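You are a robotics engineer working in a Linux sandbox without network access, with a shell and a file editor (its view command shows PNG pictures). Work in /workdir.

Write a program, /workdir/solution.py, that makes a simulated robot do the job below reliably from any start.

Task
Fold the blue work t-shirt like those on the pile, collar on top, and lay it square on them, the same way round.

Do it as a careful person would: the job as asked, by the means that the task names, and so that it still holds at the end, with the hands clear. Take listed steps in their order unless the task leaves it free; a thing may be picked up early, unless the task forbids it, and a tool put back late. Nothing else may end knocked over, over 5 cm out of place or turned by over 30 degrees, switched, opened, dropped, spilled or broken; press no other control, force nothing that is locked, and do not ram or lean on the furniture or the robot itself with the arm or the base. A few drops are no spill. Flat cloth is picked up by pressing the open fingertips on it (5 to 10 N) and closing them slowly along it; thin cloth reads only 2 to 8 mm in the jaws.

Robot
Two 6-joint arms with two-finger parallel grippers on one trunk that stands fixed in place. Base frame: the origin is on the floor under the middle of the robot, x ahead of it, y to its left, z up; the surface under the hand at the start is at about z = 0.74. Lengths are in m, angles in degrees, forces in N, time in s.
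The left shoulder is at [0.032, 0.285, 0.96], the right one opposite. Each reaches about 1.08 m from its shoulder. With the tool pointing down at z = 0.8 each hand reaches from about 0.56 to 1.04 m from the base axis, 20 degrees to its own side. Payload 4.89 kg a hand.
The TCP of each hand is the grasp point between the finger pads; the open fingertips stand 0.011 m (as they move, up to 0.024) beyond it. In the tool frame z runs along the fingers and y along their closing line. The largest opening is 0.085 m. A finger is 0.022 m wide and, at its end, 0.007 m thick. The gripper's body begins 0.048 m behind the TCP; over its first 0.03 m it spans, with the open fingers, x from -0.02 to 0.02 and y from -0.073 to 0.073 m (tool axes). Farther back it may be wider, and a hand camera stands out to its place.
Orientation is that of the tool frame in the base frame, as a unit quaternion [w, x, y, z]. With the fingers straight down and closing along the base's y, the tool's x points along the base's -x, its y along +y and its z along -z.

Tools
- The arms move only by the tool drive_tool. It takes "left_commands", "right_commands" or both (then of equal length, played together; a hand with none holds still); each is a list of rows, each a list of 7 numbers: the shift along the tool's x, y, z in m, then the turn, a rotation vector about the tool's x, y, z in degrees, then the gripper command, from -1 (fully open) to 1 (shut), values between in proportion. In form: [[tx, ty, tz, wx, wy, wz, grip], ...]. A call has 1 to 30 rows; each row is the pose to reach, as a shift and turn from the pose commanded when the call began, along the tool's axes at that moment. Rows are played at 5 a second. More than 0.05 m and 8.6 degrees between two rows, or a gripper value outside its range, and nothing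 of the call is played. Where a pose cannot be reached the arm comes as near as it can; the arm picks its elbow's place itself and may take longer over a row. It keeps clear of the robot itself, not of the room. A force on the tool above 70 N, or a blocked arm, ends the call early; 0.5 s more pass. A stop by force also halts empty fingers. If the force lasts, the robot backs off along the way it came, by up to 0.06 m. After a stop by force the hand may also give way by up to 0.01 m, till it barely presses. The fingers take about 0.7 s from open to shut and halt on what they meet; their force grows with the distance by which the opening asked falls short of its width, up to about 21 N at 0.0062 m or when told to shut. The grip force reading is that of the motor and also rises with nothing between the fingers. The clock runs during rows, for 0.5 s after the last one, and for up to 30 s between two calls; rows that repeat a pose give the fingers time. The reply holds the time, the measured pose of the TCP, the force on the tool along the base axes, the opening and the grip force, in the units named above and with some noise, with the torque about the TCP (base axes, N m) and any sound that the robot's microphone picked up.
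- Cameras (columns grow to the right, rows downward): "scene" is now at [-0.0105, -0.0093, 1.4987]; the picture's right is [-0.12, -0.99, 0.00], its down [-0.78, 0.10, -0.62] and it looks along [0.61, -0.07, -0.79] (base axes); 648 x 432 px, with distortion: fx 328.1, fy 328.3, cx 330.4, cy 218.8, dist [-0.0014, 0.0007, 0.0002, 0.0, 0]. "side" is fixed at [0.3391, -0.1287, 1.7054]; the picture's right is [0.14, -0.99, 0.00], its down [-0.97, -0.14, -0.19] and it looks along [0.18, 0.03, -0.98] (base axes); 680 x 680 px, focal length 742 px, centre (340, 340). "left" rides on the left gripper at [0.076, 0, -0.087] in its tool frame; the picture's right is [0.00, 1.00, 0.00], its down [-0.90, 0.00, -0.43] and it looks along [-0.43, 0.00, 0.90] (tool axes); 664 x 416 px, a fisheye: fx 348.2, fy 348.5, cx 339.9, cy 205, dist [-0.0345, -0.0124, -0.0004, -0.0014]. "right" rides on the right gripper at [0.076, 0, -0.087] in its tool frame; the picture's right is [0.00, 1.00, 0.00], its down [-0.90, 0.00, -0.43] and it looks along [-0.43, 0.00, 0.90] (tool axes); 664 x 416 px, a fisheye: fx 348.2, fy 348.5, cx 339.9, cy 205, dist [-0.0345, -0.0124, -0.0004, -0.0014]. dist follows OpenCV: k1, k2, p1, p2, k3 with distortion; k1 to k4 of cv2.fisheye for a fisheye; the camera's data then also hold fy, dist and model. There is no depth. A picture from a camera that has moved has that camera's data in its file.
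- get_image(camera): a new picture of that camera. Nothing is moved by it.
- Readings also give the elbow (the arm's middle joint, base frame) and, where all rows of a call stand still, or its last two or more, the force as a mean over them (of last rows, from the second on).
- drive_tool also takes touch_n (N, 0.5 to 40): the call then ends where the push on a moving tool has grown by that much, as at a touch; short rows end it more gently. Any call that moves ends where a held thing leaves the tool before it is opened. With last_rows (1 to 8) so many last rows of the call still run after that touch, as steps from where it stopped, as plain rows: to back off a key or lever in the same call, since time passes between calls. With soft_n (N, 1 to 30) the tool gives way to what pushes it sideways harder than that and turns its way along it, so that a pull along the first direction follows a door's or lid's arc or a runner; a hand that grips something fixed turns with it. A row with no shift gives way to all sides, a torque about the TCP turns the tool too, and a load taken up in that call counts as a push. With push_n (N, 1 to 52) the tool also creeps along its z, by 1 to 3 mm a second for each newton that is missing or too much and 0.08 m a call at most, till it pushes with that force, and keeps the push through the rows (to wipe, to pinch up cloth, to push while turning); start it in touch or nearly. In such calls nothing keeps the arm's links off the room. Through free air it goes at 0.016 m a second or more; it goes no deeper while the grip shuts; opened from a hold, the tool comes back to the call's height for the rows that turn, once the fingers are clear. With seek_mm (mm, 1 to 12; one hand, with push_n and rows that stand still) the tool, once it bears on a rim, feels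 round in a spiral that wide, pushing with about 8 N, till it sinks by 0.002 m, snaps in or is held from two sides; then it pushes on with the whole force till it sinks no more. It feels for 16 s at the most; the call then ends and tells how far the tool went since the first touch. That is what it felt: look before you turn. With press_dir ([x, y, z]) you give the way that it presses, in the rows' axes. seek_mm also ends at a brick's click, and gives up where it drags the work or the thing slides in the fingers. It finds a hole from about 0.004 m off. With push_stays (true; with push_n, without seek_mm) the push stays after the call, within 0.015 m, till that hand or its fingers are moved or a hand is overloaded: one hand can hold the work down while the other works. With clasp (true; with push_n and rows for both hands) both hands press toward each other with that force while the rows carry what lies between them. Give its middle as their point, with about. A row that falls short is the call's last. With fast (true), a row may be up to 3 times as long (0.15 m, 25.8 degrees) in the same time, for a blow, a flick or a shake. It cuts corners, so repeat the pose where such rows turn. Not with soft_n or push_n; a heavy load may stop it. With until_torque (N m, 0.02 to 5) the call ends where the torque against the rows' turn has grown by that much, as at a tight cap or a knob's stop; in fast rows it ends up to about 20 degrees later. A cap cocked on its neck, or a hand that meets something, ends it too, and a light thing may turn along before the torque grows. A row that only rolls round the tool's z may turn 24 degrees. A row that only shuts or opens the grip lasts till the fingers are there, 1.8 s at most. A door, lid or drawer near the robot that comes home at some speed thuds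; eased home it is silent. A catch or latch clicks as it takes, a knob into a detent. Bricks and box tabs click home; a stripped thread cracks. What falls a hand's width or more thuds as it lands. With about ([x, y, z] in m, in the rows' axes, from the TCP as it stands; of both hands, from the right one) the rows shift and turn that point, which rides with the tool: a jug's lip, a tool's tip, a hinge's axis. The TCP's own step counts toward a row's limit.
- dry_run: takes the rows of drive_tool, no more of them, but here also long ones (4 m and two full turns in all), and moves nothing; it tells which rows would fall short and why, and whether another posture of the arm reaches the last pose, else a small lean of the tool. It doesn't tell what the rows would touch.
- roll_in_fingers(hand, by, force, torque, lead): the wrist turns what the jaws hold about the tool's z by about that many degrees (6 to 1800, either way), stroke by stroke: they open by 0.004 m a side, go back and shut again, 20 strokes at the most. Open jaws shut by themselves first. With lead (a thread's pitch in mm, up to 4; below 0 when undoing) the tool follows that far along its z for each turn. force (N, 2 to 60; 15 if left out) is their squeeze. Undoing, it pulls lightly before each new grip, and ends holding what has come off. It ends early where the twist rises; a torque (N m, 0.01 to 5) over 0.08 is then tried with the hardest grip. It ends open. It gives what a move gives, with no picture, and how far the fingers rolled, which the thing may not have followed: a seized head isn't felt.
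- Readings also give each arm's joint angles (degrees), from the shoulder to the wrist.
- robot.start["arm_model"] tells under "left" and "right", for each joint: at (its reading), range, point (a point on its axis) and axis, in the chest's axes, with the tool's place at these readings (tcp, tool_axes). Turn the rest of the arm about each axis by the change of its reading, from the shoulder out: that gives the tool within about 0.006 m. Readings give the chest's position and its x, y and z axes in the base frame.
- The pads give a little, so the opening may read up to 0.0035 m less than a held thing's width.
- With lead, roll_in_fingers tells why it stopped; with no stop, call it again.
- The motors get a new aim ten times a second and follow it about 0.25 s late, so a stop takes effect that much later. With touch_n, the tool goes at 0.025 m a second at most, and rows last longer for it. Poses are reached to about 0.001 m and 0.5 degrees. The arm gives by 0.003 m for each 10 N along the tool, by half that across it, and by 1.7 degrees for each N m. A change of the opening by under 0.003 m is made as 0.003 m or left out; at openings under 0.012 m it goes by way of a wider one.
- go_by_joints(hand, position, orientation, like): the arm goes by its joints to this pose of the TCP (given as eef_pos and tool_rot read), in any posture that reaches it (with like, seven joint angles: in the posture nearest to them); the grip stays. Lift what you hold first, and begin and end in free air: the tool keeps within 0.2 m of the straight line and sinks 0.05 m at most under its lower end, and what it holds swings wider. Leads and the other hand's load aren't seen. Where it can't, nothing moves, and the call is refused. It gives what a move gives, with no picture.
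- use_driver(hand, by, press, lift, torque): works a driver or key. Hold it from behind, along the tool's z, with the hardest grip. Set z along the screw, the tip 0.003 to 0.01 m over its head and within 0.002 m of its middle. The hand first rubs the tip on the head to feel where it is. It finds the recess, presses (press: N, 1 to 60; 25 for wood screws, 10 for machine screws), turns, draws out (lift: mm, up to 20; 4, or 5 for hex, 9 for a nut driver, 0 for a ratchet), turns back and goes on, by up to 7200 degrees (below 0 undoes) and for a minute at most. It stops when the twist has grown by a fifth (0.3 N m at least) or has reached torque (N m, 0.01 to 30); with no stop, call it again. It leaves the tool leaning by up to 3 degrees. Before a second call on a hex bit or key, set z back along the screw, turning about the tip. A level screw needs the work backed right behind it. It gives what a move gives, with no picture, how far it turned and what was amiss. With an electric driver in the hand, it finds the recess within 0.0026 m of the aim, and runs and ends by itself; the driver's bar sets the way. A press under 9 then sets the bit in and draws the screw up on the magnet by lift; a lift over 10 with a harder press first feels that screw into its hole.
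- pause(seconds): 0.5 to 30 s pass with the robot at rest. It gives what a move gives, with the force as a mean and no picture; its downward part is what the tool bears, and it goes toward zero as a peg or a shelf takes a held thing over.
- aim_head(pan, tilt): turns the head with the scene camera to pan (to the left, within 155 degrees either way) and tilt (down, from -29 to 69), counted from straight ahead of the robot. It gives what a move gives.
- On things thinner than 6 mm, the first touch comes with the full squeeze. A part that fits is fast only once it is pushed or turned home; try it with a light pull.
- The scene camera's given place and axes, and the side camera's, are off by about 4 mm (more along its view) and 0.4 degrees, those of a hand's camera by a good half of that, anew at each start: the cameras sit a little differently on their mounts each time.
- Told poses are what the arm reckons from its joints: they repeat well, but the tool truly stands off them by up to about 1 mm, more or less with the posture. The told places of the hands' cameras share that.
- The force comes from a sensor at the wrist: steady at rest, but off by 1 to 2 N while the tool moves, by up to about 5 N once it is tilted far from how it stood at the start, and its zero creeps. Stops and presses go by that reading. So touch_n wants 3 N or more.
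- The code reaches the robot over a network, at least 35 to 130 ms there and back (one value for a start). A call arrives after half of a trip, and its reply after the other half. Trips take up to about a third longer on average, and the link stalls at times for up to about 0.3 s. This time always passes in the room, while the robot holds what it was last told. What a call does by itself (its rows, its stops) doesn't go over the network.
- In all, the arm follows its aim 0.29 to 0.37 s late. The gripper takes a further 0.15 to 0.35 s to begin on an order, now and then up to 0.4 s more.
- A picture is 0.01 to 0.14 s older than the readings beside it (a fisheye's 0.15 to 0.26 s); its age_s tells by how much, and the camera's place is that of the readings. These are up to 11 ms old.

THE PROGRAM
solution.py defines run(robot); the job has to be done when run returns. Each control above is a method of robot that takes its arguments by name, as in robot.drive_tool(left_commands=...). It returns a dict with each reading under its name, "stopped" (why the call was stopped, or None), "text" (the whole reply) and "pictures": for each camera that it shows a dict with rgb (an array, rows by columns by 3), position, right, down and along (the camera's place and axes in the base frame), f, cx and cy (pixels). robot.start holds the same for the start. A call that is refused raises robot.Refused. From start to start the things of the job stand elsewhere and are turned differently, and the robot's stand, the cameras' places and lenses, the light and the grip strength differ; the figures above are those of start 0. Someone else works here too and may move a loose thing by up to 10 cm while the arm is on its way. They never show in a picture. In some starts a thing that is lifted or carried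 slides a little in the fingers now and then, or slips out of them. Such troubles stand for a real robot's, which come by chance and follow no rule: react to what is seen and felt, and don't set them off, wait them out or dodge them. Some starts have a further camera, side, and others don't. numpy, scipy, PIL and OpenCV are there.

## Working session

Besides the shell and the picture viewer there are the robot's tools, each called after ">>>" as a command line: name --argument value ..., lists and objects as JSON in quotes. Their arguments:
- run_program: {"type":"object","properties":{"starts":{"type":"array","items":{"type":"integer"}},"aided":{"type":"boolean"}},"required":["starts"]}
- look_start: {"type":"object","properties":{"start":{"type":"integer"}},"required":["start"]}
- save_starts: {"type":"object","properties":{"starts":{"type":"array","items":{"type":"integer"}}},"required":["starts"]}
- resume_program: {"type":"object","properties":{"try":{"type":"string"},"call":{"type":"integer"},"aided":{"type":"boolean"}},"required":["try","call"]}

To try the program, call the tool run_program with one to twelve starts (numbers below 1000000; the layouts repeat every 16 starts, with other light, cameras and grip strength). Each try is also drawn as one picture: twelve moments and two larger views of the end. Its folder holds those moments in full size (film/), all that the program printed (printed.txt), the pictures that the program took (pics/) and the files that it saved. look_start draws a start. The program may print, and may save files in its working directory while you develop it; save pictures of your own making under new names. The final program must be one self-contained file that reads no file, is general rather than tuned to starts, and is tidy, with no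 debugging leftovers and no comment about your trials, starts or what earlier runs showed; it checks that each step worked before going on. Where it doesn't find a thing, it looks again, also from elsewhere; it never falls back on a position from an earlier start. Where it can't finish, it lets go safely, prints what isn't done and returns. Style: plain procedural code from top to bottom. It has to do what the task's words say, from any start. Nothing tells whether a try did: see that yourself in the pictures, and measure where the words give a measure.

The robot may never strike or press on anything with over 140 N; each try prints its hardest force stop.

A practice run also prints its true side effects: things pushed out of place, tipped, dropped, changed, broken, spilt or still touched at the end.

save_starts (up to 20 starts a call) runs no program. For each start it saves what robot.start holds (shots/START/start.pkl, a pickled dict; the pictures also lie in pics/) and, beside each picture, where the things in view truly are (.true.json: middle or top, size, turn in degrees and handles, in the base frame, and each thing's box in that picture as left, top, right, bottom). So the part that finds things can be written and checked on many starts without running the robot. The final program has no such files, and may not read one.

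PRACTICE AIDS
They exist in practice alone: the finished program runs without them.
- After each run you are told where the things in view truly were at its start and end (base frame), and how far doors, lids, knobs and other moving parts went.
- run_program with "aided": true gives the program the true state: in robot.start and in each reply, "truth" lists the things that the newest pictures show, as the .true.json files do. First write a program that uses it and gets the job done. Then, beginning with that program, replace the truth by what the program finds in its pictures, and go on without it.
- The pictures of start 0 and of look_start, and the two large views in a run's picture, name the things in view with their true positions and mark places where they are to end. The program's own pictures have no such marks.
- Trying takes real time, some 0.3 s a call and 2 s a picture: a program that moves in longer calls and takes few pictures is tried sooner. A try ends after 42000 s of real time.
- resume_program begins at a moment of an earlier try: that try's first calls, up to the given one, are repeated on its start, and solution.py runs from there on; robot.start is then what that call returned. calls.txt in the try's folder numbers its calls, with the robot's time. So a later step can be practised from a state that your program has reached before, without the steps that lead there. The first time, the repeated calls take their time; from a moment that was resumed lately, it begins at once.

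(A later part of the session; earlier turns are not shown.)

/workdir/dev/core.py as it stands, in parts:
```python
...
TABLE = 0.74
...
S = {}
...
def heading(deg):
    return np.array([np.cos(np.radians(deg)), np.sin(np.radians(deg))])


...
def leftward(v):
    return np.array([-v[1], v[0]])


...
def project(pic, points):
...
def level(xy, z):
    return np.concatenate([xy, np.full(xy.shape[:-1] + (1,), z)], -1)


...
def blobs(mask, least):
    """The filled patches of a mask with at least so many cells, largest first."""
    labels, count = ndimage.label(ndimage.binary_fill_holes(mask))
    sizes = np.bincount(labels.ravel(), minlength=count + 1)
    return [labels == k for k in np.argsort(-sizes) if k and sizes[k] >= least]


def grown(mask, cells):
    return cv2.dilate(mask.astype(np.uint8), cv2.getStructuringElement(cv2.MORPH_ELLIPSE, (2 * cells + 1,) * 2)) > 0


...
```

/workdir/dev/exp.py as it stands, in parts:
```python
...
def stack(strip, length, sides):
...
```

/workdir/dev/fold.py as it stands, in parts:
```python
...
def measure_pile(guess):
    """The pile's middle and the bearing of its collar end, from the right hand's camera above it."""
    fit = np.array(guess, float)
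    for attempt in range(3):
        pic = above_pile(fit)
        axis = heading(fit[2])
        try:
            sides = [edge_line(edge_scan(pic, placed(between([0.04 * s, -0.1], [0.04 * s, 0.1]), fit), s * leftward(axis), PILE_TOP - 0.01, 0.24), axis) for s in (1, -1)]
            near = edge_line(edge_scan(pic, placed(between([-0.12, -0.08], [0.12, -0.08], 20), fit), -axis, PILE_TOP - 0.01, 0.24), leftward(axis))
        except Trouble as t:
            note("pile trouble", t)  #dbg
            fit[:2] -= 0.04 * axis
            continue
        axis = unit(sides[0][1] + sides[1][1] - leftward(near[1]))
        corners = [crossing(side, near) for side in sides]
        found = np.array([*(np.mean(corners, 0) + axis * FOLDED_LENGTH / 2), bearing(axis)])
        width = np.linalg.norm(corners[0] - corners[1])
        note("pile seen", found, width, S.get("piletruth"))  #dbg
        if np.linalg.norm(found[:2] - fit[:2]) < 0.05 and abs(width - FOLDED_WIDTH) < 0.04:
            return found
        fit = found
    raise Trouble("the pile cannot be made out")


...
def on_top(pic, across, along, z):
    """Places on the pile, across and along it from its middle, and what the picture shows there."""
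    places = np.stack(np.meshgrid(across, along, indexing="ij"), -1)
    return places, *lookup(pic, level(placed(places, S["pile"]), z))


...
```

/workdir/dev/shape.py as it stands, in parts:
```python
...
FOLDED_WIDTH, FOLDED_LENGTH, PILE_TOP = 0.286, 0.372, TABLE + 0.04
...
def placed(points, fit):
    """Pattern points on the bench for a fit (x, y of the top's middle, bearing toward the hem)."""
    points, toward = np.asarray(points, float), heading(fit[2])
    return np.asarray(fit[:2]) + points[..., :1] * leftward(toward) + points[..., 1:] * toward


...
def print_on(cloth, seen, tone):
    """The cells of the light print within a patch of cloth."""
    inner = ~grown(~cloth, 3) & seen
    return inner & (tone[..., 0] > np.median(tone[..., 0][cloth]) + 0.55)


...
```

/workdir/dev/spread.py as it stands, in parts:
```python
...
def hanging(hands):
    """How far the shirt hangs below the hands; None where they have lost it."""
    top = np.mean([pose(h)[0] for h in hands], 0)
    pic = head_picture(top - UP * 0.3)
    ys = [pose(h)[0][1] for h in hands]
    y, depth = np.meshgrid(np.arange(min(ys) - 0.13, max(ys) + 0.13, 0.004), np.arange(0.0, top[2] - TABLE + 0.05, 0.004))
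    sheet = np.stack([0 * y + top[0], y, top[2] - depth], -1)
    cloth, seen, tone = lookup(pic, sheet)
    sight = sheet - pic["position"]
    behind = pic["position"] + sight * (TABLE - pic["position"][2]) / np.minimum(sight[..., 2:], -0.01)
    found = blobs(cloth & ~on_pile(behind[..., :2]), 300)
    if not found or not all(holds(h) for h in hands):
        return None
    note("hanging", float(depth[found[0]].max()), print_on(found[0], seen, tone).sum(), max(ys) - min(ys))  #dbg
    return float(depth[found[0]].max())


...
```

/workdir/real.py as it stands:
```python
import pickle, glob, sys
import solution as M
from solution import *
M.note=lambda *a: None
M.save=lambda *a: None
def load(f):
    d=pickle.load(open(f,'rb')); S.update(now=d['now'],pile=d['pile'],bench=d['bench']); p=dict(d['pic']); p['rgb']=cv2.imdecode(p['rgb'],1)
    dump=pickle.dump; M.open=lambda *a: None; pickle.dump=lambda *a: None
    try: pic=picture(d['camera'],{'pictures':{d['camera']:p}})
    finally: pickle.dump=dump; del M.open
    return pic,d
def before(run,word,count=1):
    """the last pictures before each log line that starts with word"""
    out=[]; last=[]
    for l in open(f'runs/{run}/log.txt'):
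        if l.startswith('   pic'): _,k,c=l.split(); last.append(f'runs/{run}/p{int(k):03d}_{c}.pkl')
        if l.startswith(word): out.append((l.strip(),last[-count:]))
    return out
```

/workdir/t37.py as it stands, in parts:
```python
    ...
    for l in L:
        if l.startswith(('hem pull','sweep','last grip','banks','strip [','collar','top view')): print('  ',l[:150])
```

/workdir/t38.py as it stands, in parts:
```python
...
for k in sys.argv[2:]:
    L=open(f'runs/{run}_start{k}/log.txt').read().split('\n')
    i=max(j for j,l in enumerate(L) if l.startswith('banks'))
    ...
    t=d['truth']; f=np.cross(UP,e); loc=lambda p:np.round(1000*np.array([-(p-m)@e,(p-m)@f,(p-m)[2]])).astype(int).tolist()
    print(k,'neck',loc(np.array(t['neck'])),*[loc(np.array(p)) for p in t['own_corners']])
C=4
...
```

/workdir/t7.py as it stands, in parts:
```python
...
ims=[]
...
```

View /workdir/v/m0.png

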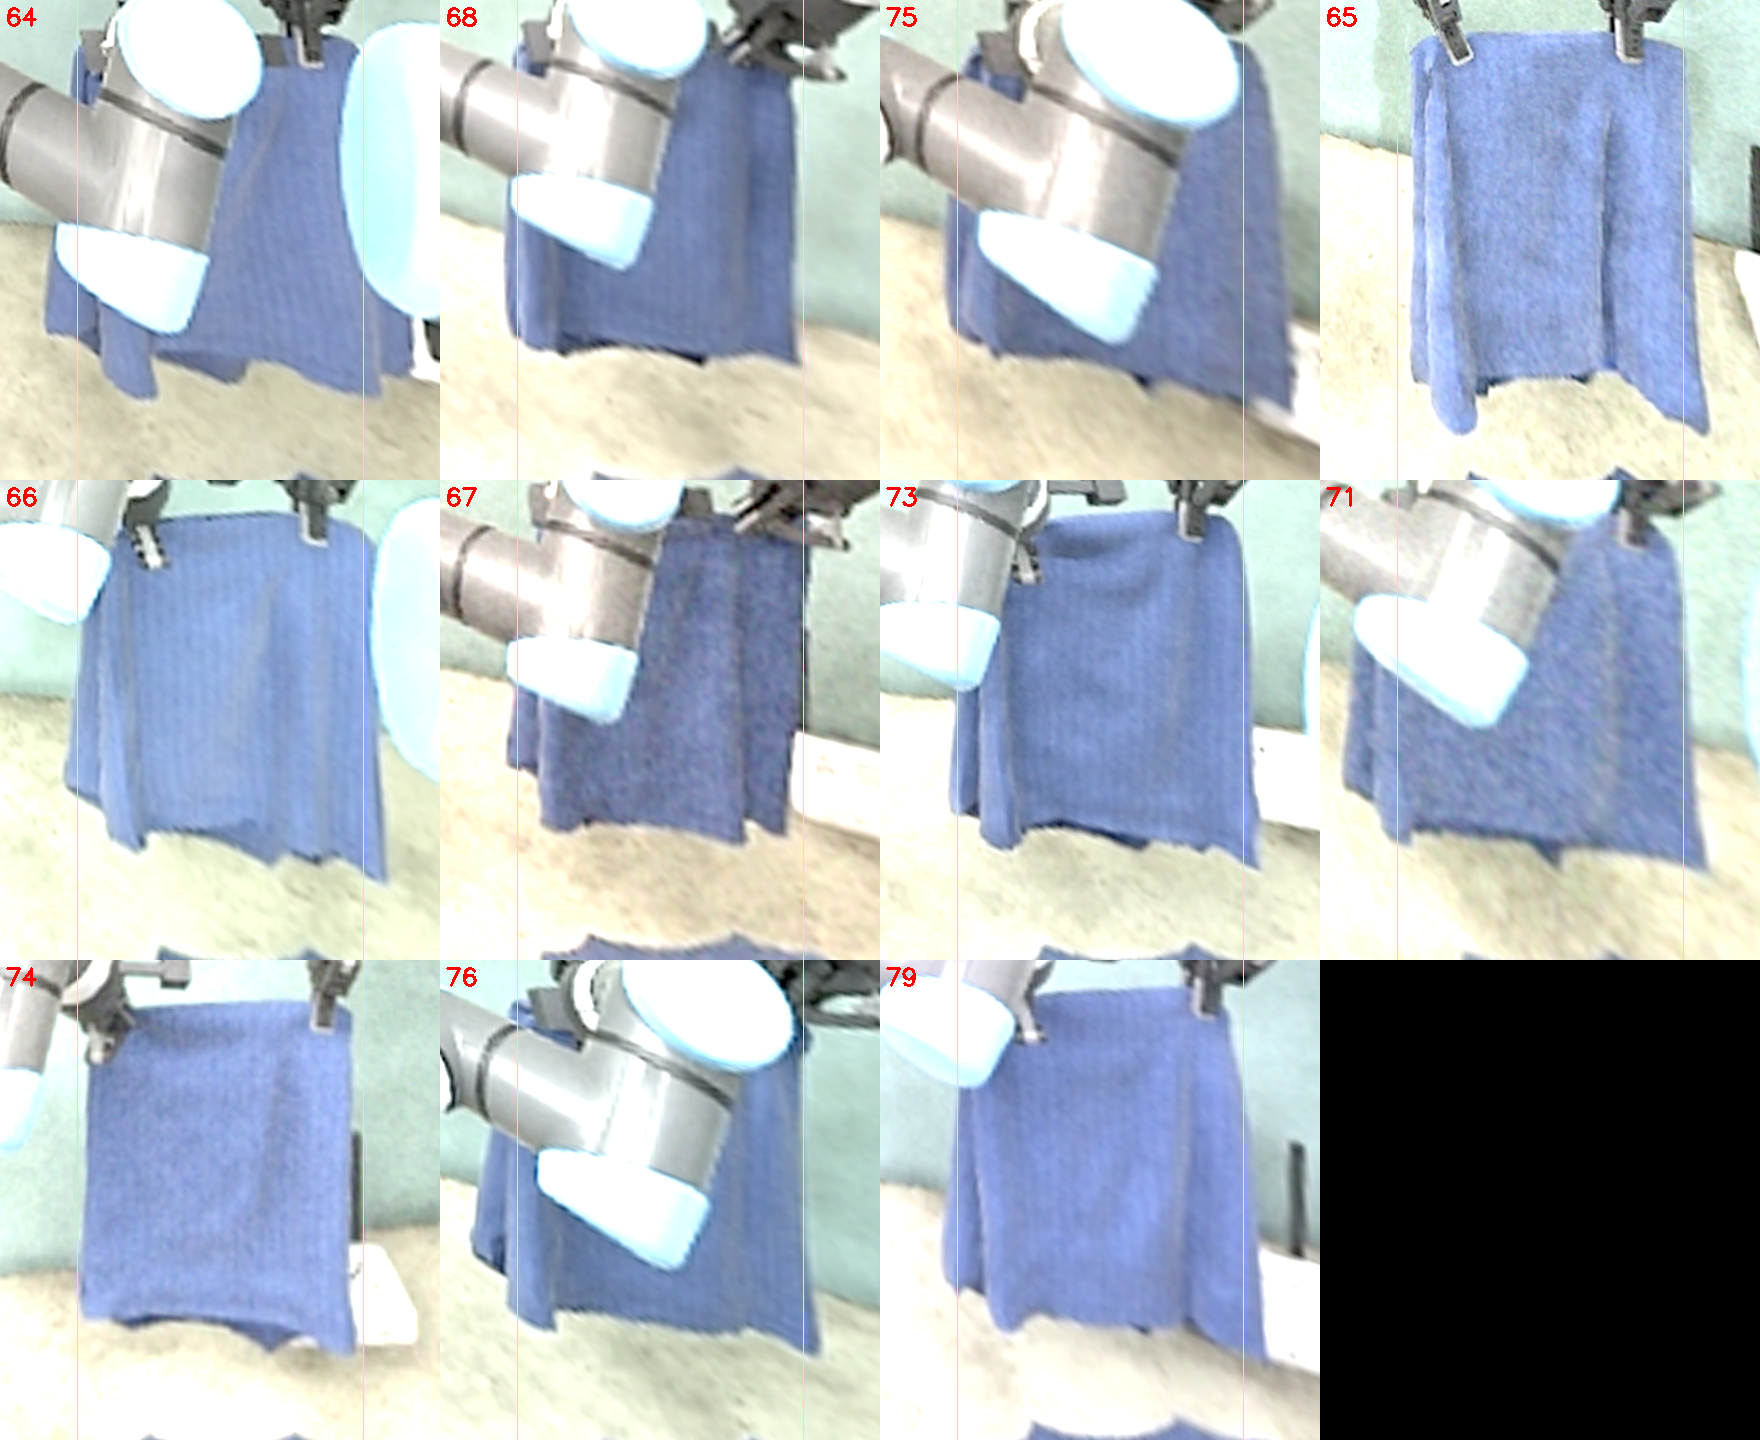

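```bash
cd /workdir && for k in 71 73; do grep -v "  pic\|truth" runs/034_start$k/log.txt | tail -12 | cut -c1-230; done; for k in 64 68 75 65 66 67 73 71 74 76 79; do echo $k $(grep truth runs/034_start$k/log.txt | tail -1 | awk '{print $NF}'); grep "pile seen" runs/034_start$k/log.txt | cut -c10-; done; python3 outl.py 034 "pile seen" -1 64 68 75 65 67 73 71 76
```

```text
top view [-0.14, -0.204] [0.16, 0.16] 800 [0.023, -0.09] 0.398
t=285.8 n=8 real=1 | l [0.42  0.62  1.048] F[0.4, -0.6, 0.3] w=0.0448 | r [ 0.656 -0.42   0.94 ] F[0.3, 0.5, -0.1] w=0.0853
collar [0.02, 0.174] 0.82616186
t=287.9 n=2 real=1 | l [0.419 0.622 1.05 ] F[0.5, -0.8, 0.3] w=0.0448 | r [ 0.656 -0.42   0.94 ] F[0.0, 0.2, 0.0] w=0.0853
t=290.2 n=8 real=2 | l [0.419 0.622 1.05 ] F[0.4, 0.2, 0.3] w=0.0448 | r [ 0.504 -0.264  0.876] F[1.6, -0.2, 1.0] w=0.0805
t=297.1 n=28 real=128 | l [0.419 0.622 1.05 ] F[0.4, -0.3, 0.6] w=0.0448 | r [ 0.611 -0.725  0.76 ] F[0.3, 5.4, 8.0] w=0.0872
   >> stopped in row 3 (right hand): the held thing left the tool; the commanded pose is now the measured one
t=298.5 n=5 real=20 | l [0.419 0.621 1.05 ] F[-0.2, -0.2, 0.6] w=0.0448 | r [ 0.623 -0.691  0.809] F[0.8, 0.4, 0.7] w=0.0799
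t=299.8 n=3 real=1 | l [0.419 0.621 1.05 ] F[0.7, -0.3, 0.1] w=0.0448 | r [ 0.624 -0.683  0.916] F[1.4, 0.0, -0.3] w=0.0799
t=302.3 n=9 real=2 | l [0.419 0.62  1.05 ] F[0.5, -0.4, -0.2] w=0.0448 | r [ 0.401 -0.828  1.139] F[0.7, 0.4, -0.2] w=0.0853
pile seen [0.546, -0.856, -16.298] 0.285 [([0.559, -0.867, 0.769], -18.0), ([0.58, -0.848, 0.749], -20.0)]
t=305.4 n=7 real=2 | l [0.42  0.621 1.05 ] F[0.5, -0.4, 0.2] w=0.0448 | r [ 0.423 -0.4    1.049] F[0.2, -0.2, 0.5] w=0.0451
top view [-0.14, -0.198] [0.164, 0.16] 815 [0.007, -0.093] -1.849
t=297.4 n=8 real=2 | l [0.422 0.62  1.048] F[-0.4, -0.2, -0.4] w=0.0448 | r [ 0.709 -0.364  0.94 ] F[0.2, -0.2, 0.8] w=0.0853
collar [0.016, 0.17] 0.87849104
t=298.8 n=2 real=1 | l [0.42 0.62 1.05] F[-0.3, 0.0, -0.8] w=0.0448 | r [ 0.709 -0.364  0.94 ] F[0.1, 0.0, 0.9] w=0.0853
t=301.4 n=8 real=1 | l [0.42  0.621 1.05 ] F[-0.1, 0.5, -0.6] w=0.0448 | r [ 0.586 -0.183  0.877] F[-2.2, -0.7, 1.3] w=0.0804
t=306.9 n=20 real=84 | l [0.42 0.62 1.05] F[0.2, 0.6, -0.8] w=0.0448 | r [ 0.653 -0.41   0.764] F[-2.9, 7.1, 13.2] w=0.0824
   >> stopped in row 3 (right hand): the held thing left the tool; the commanded pose is now the measured one
t=308.2 n=5 real=39 | l [0.42 0.62 1.05] F[-0.1, -0.8, -0.6] w=0.0448 | r [ 0.661 -0.376  0.816] F[-1.5, -0.8, 1.5] w=0.0788
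t=309.6 n=3 real=1 | l [0.42 0.62 1.05] F[0.1, -0.5, -0.4] w=0.0448 | r [ 0.664 -0.367  0.916] F[-0.9, -0.9, 1.5] w=0.0788
t=312.3 n=9 real=1 | l [0.42 0.62 1.05] F[-1.2, -0.4, 0.0] w=0.0448 | r [ 0.447 -0.522  1.14 ] F[-0.1, 0.5, 0.3] w=0.0848
pile seen [0.609, -0.554, -6.821] 0.264 [([0.612, -0.56, 0.769], -11.0), ([0.629, -0.558, 0.749], -13.0)]
t=314.1 n=3 real=1 | l [0.42 0.62 1.05] F[-1.2, -0.4, 0.3] w=0.0448 | r [ 0.42  -0.401  1.05 ] F[1.5, 0.0, 1.2] w=0.0448
64 0.819
 [0.543, -0.515, 0.311] 0.268 [([0.542, -0.512, 0.769], 1.0), ([0.559, -0.508, 0.749], -2.0)]
 [0.537, -0.449, 7.192] 0.262 [([0.536, -0.448, 0.769], 7.0), ([0.551, -0.441, 0.749], 4.0)]
 [0.531, -0.516, 3.805] 0.281 [([0.544, -0.51, 0.769], 2.0), ([0.561, -0.511, 0.749], -1.0)]
68 0.814
 [0.825, -0.408, 16.081] 0.267 [([0.82, -0.407, 0.769], 16.0), ([0.832, -0.398, 0.749], 14.0)]
 [0.804, -0.228, 28.308] 0.261 [([0.799, -0.228, 0.769], 28.0), ([0.809, -0.233, 0.749], 26.0)]
 [0.841, -0.408, 19.131] 0.266 [([0.835, -0.401, 0.769], 20.0), ([0.847, -0.404, 0.749], 17.0)]
75 0.832
 [0.63, -0.467, 16.887] 0.267 [([0.626, -0.464, 0.769], 17.0), ([0.638, -0.456, 0.749], 15.0)]
 [0.62, -0.405, 20.203] 0.262 [([0.616, -0.401, 0.769], 21.0), ([0.628, -0.404, 0.749], 18.0)]
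 [0.621, -0.479, 20.25] 0.274 [([0.629, -0.46, 0.769], 19.0), ([0.642, -0.46, 0.749], 16.0)]
65 0.83
 [0.468, -0.244, 18.365] 0.265 [([0.465, -0.241, 0.769], 19.0), ([0.476, -0.235, 0.749], 16.0)]
 [0.46, -0.181, 21.416] 0.26 [([0.456, -0.177, 0.769], 21.0), ([0.467, -0.181, 0.749], 19.0)]
 [0.463, -0.245, 22.768] 0.265 [([0.47, -0.238, 0.769], 20.0), ([0.481, -0.241, 0.749], 18.0)]
66 0.819
 [0.536, -0.462, 2.379] 0.267 [([0.532, -0.461, 0.769], 3.0), ([0.547, -0.454, 0.749], 0.0)]
 [0.532, -0.424, 4.289] 0.261 [([0.527, -0.424, 0.769], 4.0), ([0.543, -0.421, 0.749], 2.0)]
 [0.528, -0.455, 4.734] 0.271 [([0.535, -0.457, 0.769], 4.0), ([0.55, -0.454, 0.749], 2.0)]
67 0.818
 [0.775, -0.393, -2.548] 0.266 [([0.772, -0.385, 0.769], -2.0), ([0.789, -0.384, 0.749], -5.0)]
 [0.765, -0.241, 17.316] 0.263 [([0.76, -0.234, 0.769], 17.0), ([0.773, -0.234, 0.749], 14.0)]
 [0.776, -0.406, -0.007] 0.274 [([0.778, -0.386, 0.769], 0.0), ([0.794, -0.392, 0.749], -3.0)]
73 0.818
 [0.613, -0.566, -14.414] 0.266 [([0.607, -0.564, 0.769], -14.0), ([0.622, -0.558, 0.749], -17.0)]
 [0.609, -0.376, 6.875] 0.259 [([0.603, -0.377, 0.769], 7.0), ([0.619, -0.371, 0.749], 4.0)]
 [0.609, -0.554, -6.821] 0.264 [([0.612, -0.56, 0.769], -11.0), ([0.629, -0.558, 0.749], -13.0)]
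71 0.818
 [0.565, -0.879, -16.953] 0.267 [([0.562, -0.878, 0.769], -17.0), ([0.576, -0.87, 0.749], -20.0)]
 [0.56, -0.45, 16.896] 0.258 [([0.558, -0.451, 0.769], 17.0), ([0.571, -0.45, 0.749], 14.0)]
 [0.546, -0.856, -16.298] 0.285 [([0.559, -0.867, 0.769], -18.0), ([0.58, -0.848, 0.749], -20.0)]
74 0.823
 [0.643, -0.266, -10.313] 0.268 [([0.64, -0.262, 0.769], -10.0), ([0.655, -0.261, 0.749], -13.0)]
76 0.816
 [0.747, -0.483, 13.011] 0.27 [([0.743, -0.481, 0.769], 13.0), ([0.756, -0.469, 0.749], 10.0)]
 [0.729, -0.332, 27.503] 0.262 [([0.725, -0.331, 0.769], 27.0), ([0.736, -0.337, 0.749], 24.0)]
 [0.744, -0.473, 19.559] 0.272 [([0.751, -0.476, 0.769], 16.0), ([0.766, -0.474, 0.749], 13.0)]
79 0.82
 [0.575, -0.379, 12.129] 0.268 [([0.574, -0.375, 0.769], 13.0), ([0.587, -0.362, 0.749], 10.0)]
64 L [135, 139, 151, 147, 140] R [-144, -147, -152, -148, -132] ext [159, -154, -204, 177] out [19, 8, 6, 17] box [380, 313] 0.4 fill 0.86 mine [61, -5] 5.2
      [[-142, -180], [123, -184], [-129, 140], [160, 136]] neck [11, 166] H [98, 134] [-120, 97]
68 L [128, 131, 136, 140, 133] R [-137, -142, -149, -154, -156] ext [140, -157, -187, 185] out [8, 8, 2, 16] box [372, 297] 0.3 fill 0.90 mine [173, 31] 8.3
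      [[-129, -169], [129, -166], [-147, 162], [118, 168]] neck [-18, 179] H [69, 146] [-96, 139]
75 L [129, 124, 135, 141, 130] R [-154, -154, -156, -163, -157] ext [141, -168, -204, 165] out [12, 13, 4, 18] box [367, 309] -1.7 fill 0.88 mine [55, 9] 1.2
      [[-144, -179], [107, -195], [-157, 115], [129, 132]] neck [-22, 156] H [46, 102] [-157, 115]
65 L [123, 121, 128, 133, 131] R [-139, -137, -136, -134, -124] ext [133, -141, -201, 165] out [7, 5, 4, 17] box [361, 273] -2.6 fill 0.92 mine [57, 10] 1.4
      [[-136, -177], [118, -189], [-107, 145], [131, 135]] neck [8, 163] H [75, 120] [-106, 112]
67 L [124, 122, 125, 133, 132] R [-156, -155, -158, -155, -158] ext [136, -162, -191, 175] out [12, 5, 4, 18] box [366, 298] 0.0 fill 0.90 mine [145, -13] 17.3
      [[-152, -170], [109, -175], [-148, 153], [130, 146]] neck [-14, 164] H [64, 142] [-92, 137]
73 L [134, 140, 155, 153, 130] R [-131, -135, -134, -134, -138] ext [165, -141, -194, 169] out [25, 7, 2, 17] box [362, 307] -0.8 fill 0.86 mine [180, -38] 17.9
      [[-129, -171], [120, -193], [-115, 151], [162, 119]] neck [12, 157] H [94, 128] [-78, 114]
71 L [143, 148, 156, 150, 138] R [-137, -138, -141, -142, -130] ext [160, -142, -204, 162] out [14, 4, 2, 16] box [364, 303] -3.7 fill 0.90 mine [396, -128] 34.9
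      [[-128, -190], [127, -197], [-122, 136], [144, 132]] neck [9, 151] H [96, 101] [-104, 101]
76 L [135, 142, 154, 146, 131] R [-138, -134, -136, -136, -136] ext [163, -140, -196, 179] out [22, 5, 3, 23] box [372, 301] -1.3 fill 0.87 mine [145, 19] 11.5
      [[-135, -170], [130, -185], [-127, 152], [152, 139]] neck [16, 163] H [116, 134] [-77, 130]
```

```bash
cd /workdir && export OMP_NUM_THREADS=1; cat > t39.py <<'E'
# strip and packet on the bench, rectified, with the flaps' corners
from real import *
run=sys.argv[1]; ims=[]
def rect(pics,fit,a0,a1):
    P=np.stack(np.meshgrid(np.arange(-0.18,0.18,0.0012),np.arange(a0,a1,0.0012)),-1); W=level(placed(P,fit),TABLE+0.006)
    im=np.zeros(P.shape[:2]+(3,),'u1'); best=np.full(P.shape[:2],99.)
    for q in pics:
        u,v,ok=project(q,W); u,v=u.astype('f4'),v.astype('f4')
        cost=np.linalg.norm(W-q['position'],axis=-1)+100*~ok+5*cv2.remap(q['arms'],u,v,0)
        r=cv2.remap(q['rgb'][...,::-1].copy(),u,v,1); im[cost<best]=r[cost<best]; best=np.minimum(best,cost)
    g=im.astype('f4'); g=np.clip(g+2.0*(g-cv2.GaussianBlur(g,(0,0),8)),0,255)
    return (255*np.clip(g/np.percentile(g,90),0,1)**0.7).astype('u1')
for k in sys.argv[2:]:
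    r=f'{run}_start{k}'
    l,fs=before(r,'strip [',2)[-1]; fit=np.array(eval(l[6:l.index(']')+1])); P=[load(f) for f in fs]
    a=heading(fit[2]); loc=lambda t:[int(1000*(np.array(p[:2])-t['neck'][:2])@leftward(a)) for p in t['own_corners']]
    l2,f2=before(r,'last grip',2)[-1]; Q=[load(f) for f in f2]
    print(k,l[l.index('length'):],'strip',loc(P[1][1]['truth']),'packet',loc(Q[1][1]['truth']))
    im=rect([p[0] for p in P],fit,-0.03,0.72); cv2.putText(im,k,(5,25),0,0.8,(0,0,255),2); ims.append(im)
C=6
while len(ims)%C: ims.append(ims[0]*0)
cv2.imwrite('v/m0.png',np.vstack([np.hstack(ims[i:i+C]) for i in range(0,len(ims),C)]))
E
python3 t39.py 034 64 68 75 65 66 67 73 71 74 76 79
```

```text
64 length 0.688 width 0.274 strip [32, -93, 29, -107] packet [29, -117, 28, -106]
68 length 0.685 width 0.267 strip [34, -56, 73, -80] packet [62, -47, 76, -78]
75 length 0.682 width 0.273 strip [32, -81, 29, -74] packet [39, -96, 29, -76]
65 length 0.684 width 0.264 strip [38, -69, 27, -97] packet [36, -81, 27, -97]
66 length 0.686 width 0.276 strip [23, -65, 32, -79] packet [31, -78, 36, -78]
67 length 0.685 width 0.27 strip [8, -70, 57, -72] packet [27, -52, 58, -74]
73 length 0.677 width 0.264 strip [26, -76, 59, -75] packet [33, -64, 59, -76]
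71 length 0.688 width 0.282 strip [52, -75, 25, -75] packet [59, -84, 28, -71]
74 length 0.682 width 0.271 strip [38, -50, 39, -76] packet [45, -59, 47, -73]
76 length 0.682 width 0.268 strip [30, -55, 58, -62] packet [34, -60, 59, -59]
79 length 0.679 width 0.268 strip [33, -59, 62, -83] packet [37, -65, 63, -82]
```

View /workdir/v/m0.png

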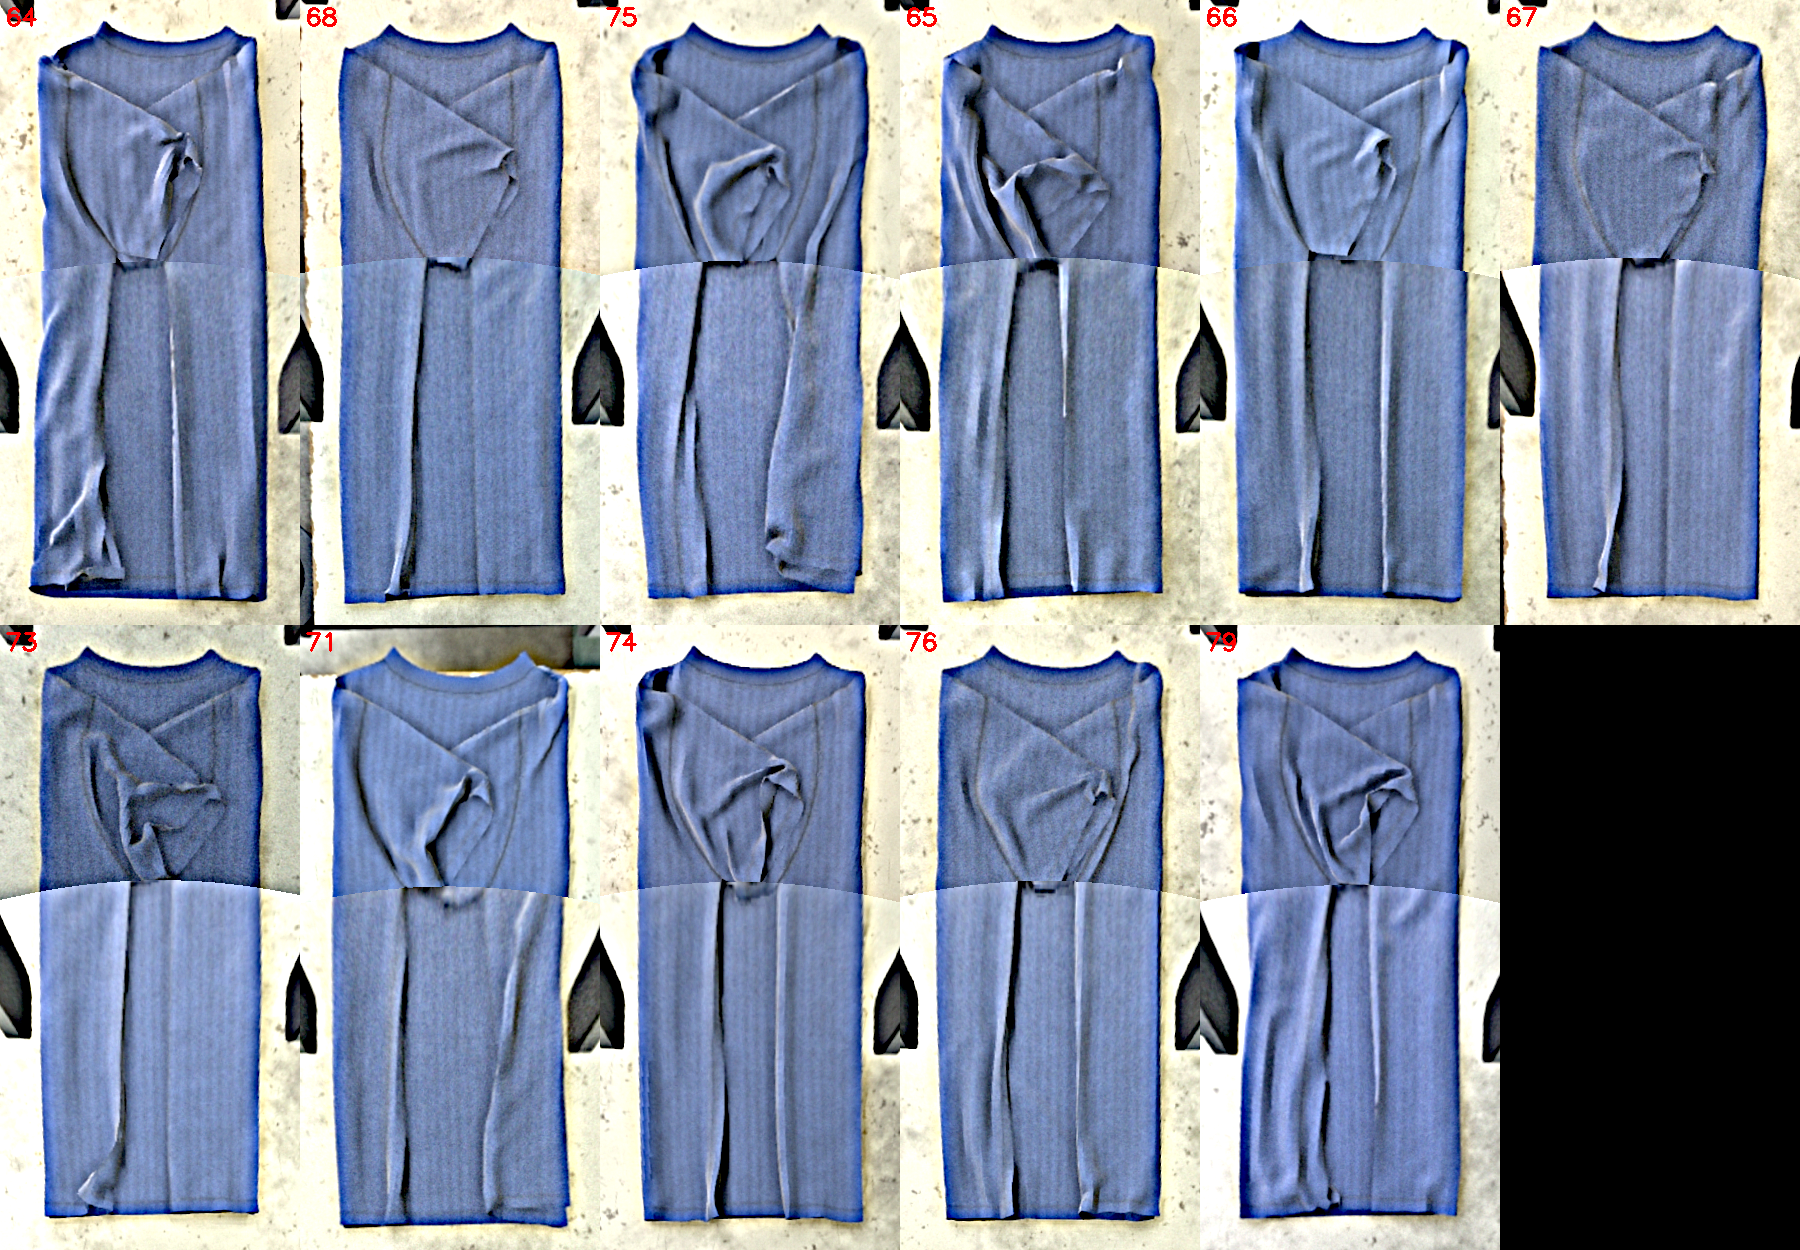

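```bash
cd /workdir && export OMP_NUM_THREADS=1; cat > t40.py <<'E'
from real import *
ims=[]
for r in sorted(glob.glob('runs/03[24]_start*')):
    r=r[5:]; b=before(r,'top view')
    if len(b)<2: continue
    pic,d=load(b[-1][1][0]); steps=np.arange(-0.28,0.28,0.002)
    m=blobs(on_top(pic,steps,steps,PILE_TOP+0.012)[1],5000)[0]
    places,cloth,seen,tone=on_top(pic,steps,steps,PILE_TOP+0.035)
    lo,hi=places[m].min(0),places[m].max(0)
    plain=~grown(~cloth,10)&~grown(print_on(cloth,seen,tone),5)&(places[...,1]<0.06)&(np.abs(places[...,0])<0.11)&m
    w=np.float32(plain); g=lambda s:cv2.GaussianBlur(tone[...,0]*w,(0,0),s)/(cv2.GaussianBlur(w,(0,0),s)+1e-6)
    band=(g(1.2)-g(4))*plain
    col=before(r,'collar'); t=d['truth']; c,y=d['piletruth'][0]
    neck=(np.array(t['neck'][:2])-S['pile'][:2])@np.array([leftward(heading(S['pile'][2])),heading(S['pile'][2])]).T
    print(r,lo.round(3),hi.round(3),'W %.3f'%(hi[0]-lo[0]),'rough %.3f %.3f'%(band[plain].std(),np.percentile(np.abs(band[plain]),99)),'top',t['top_z'],col and col[-1][0][:28],neck.round(3),b[-1][0].split('] ')[-2:])
    im=np.clip(128+band*1500,0,255).astype('u1').T[::-1,::-1].copy(); cv2.putText(im,r[-2:],(5,25),0,0.8,0,2); ims.append(im)
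C=7
while len(ims)%C: ims.append(ims[0]*0)
cv2.imwrite('v/m0.png',np.vstack([np.hstack(ims[i:i+C]) for i in range(0,len(ims),C)]))
E
python3 t40.py
```

```text
032_start48 [-0.156 -0.204] [0.164 0.17 ] W 0.320 rough 0.017 0.050 top 0.817 collar [0.024, 0.18] 0.71406 [0.026 0.16 ] ['902 [0.005, -0.086', '-5.702']
032_start50 [-0.156 -0.202] [0.154 0.168] W 0.310 rough 0.013 0.039 top 0.819 collar [-0.004, 0.194] 0.585 [-0.005  0.161] ['917 [0.008, -0.068', '1.393']
032_start51 [-0.166 -0.2  ] [0.148 0.168] W 0.314 rough 0.016 0.045 top 0.82 collar [-0.003, 0.184] 0.879 [-0.009  0.162] ['865 [0.013, -0.08', '6.832']
032_start52 [-0.16  -0.204] [0.138 0.158] W 0.298 rough 0.029 0.097 top 0.816 collar [0.001, 0.161] 0.6488 [-0.011  0.152] ['850 [0.003, -0.099', '-2.016']
032_start54 [-0.152 -0.198] [0.16  0.164] W 0.312 rough 0.016 0.047 top 0.817 collar [0.009, 0.188] 0.8173 [0.004 0.166] ['858 [0.013, -0.078', '0.398']
032_start55 [-0.172 -0.198] [0.152 0.176] W 0.324 rough 0.013 0.035 top 0.814 collar [0.001, 0.195] 0.9222 [-0.004  0.171] ['817 [0.008, -0.069', '4.528']
032_start57 [-0.158 -0.194] [0.152 0.18 ] W 0.310 rough 0.013 0.035 top 0.821 collar [0.001, 0.196] 0.7689 [-0.009  0.174] ['900 [0.004, -0.072', '1.13']
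032_start59 [-0.154 -0.2  ] [0.164 0.166] W 0.318 rough 0.018 0.055 top 0.814 collar [0.022, 0.182] 0.8260 [0.014 0.157] ['863 [0.011, -0.087', '-2.48']
032_start62 [-0.158 -0.196] [0.15  0.164] W 0.308 rough 0.020 0.062 top 0.814 collar [-0.003, 0.192] 0.655 [-0.008  0.163] ['836 [-0.003, -0.075', '1.517']
034_start64 [-0.15  -0.204] [0.158 0.17 ] W 0.308 rough 0.016 0.046 top 0.819 collar [0.021, 0.172] 0.7593 [0.012 0.165] ['851 [0.018, -0.09', '-1.307']
034_start65 [-0.132 -0.204] [0.138 0.16 ] W 0.270 rough 0.031 0.113 top 0.831 collar [0.04, 0.174] 0.41375 [0.012 0.159] ['788 [0.021, -0.098', '-11.704']
034_start66 [-0.144 -0.198] [0.15  0.172] W 0.294 rough 0.016 0.044 top 0.819 collar [0.017, 0.18] 0.61930 [0.012 0.158] ['879 [0.011, -0.084', '-0.41']
034_start67 [-0.15  -0.192] [0.144 0.168] W 0.294 rough 0.019 0.053 top 0.818 collar [0.0, 0.184] 0.670047 [-0.005  0.162] ['889 [-0.011, -0.083', '-2.307']
034_start68 [-0.15 -0.19] [0.144 0.176] W 0.294 rough 0.020 0.055 top 0.814 collar [-0.007, 0.193] 0.894 [-0.016  0.174] ['823 [0.004, -0.074', '-0.034']
034_start71 [-0.14  -0.204] [0.16  0.158] W 0.300 rough 0.015 0.046 top 0.818 collar [0.02, 0.174] 0.82616 [0.01  0.149] ['800 [0.023, -0.09', '0.398']
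034_start73 [-0.14  -0.198] [0.164 0.16 ] W 0.304 rough 0.012 0.036 top 0.818 collar [0.016, 0.17] 0.87849 [0.011 0.15 ] ['815 [0.007, -0.093', '-1.849']
034_start74 [-0.134 -0.202] [0.152 0.158] W 0.286 rough 0.012 0.038 top 0.823 collar [0.017, 0.168] 0.7267 [0.007 0.15 ] ['842 [0.008, -0.097', '-3.941']
034_start75 [-0.158 -0.206] [0.146 0.16 ] W 0.304 rough 0.029 0.095 top 0.832 collar [0.022, 0.174] 0.6123 [-0.015  0.153] ['738 [0.027, -0.088', '0.496']
034_start76 [-0.136 -0.202] [0.166 0.172] W 0.302 rough 0.017 0.058 top 0.815 collar [0.024, 0.178] 0.7186 [0.019 0.157] ['876 [0.014, -0.088', '-2.109']
034_start79 [-0.14  -0.196] [0.152 0.17 ] W 0.292 rough 0.012 0.033 top 0.82 collar [0.014, 0.19] 0.91727 [0.012 0.166] ['932 [0.015, -0.081', '-0.583']
```

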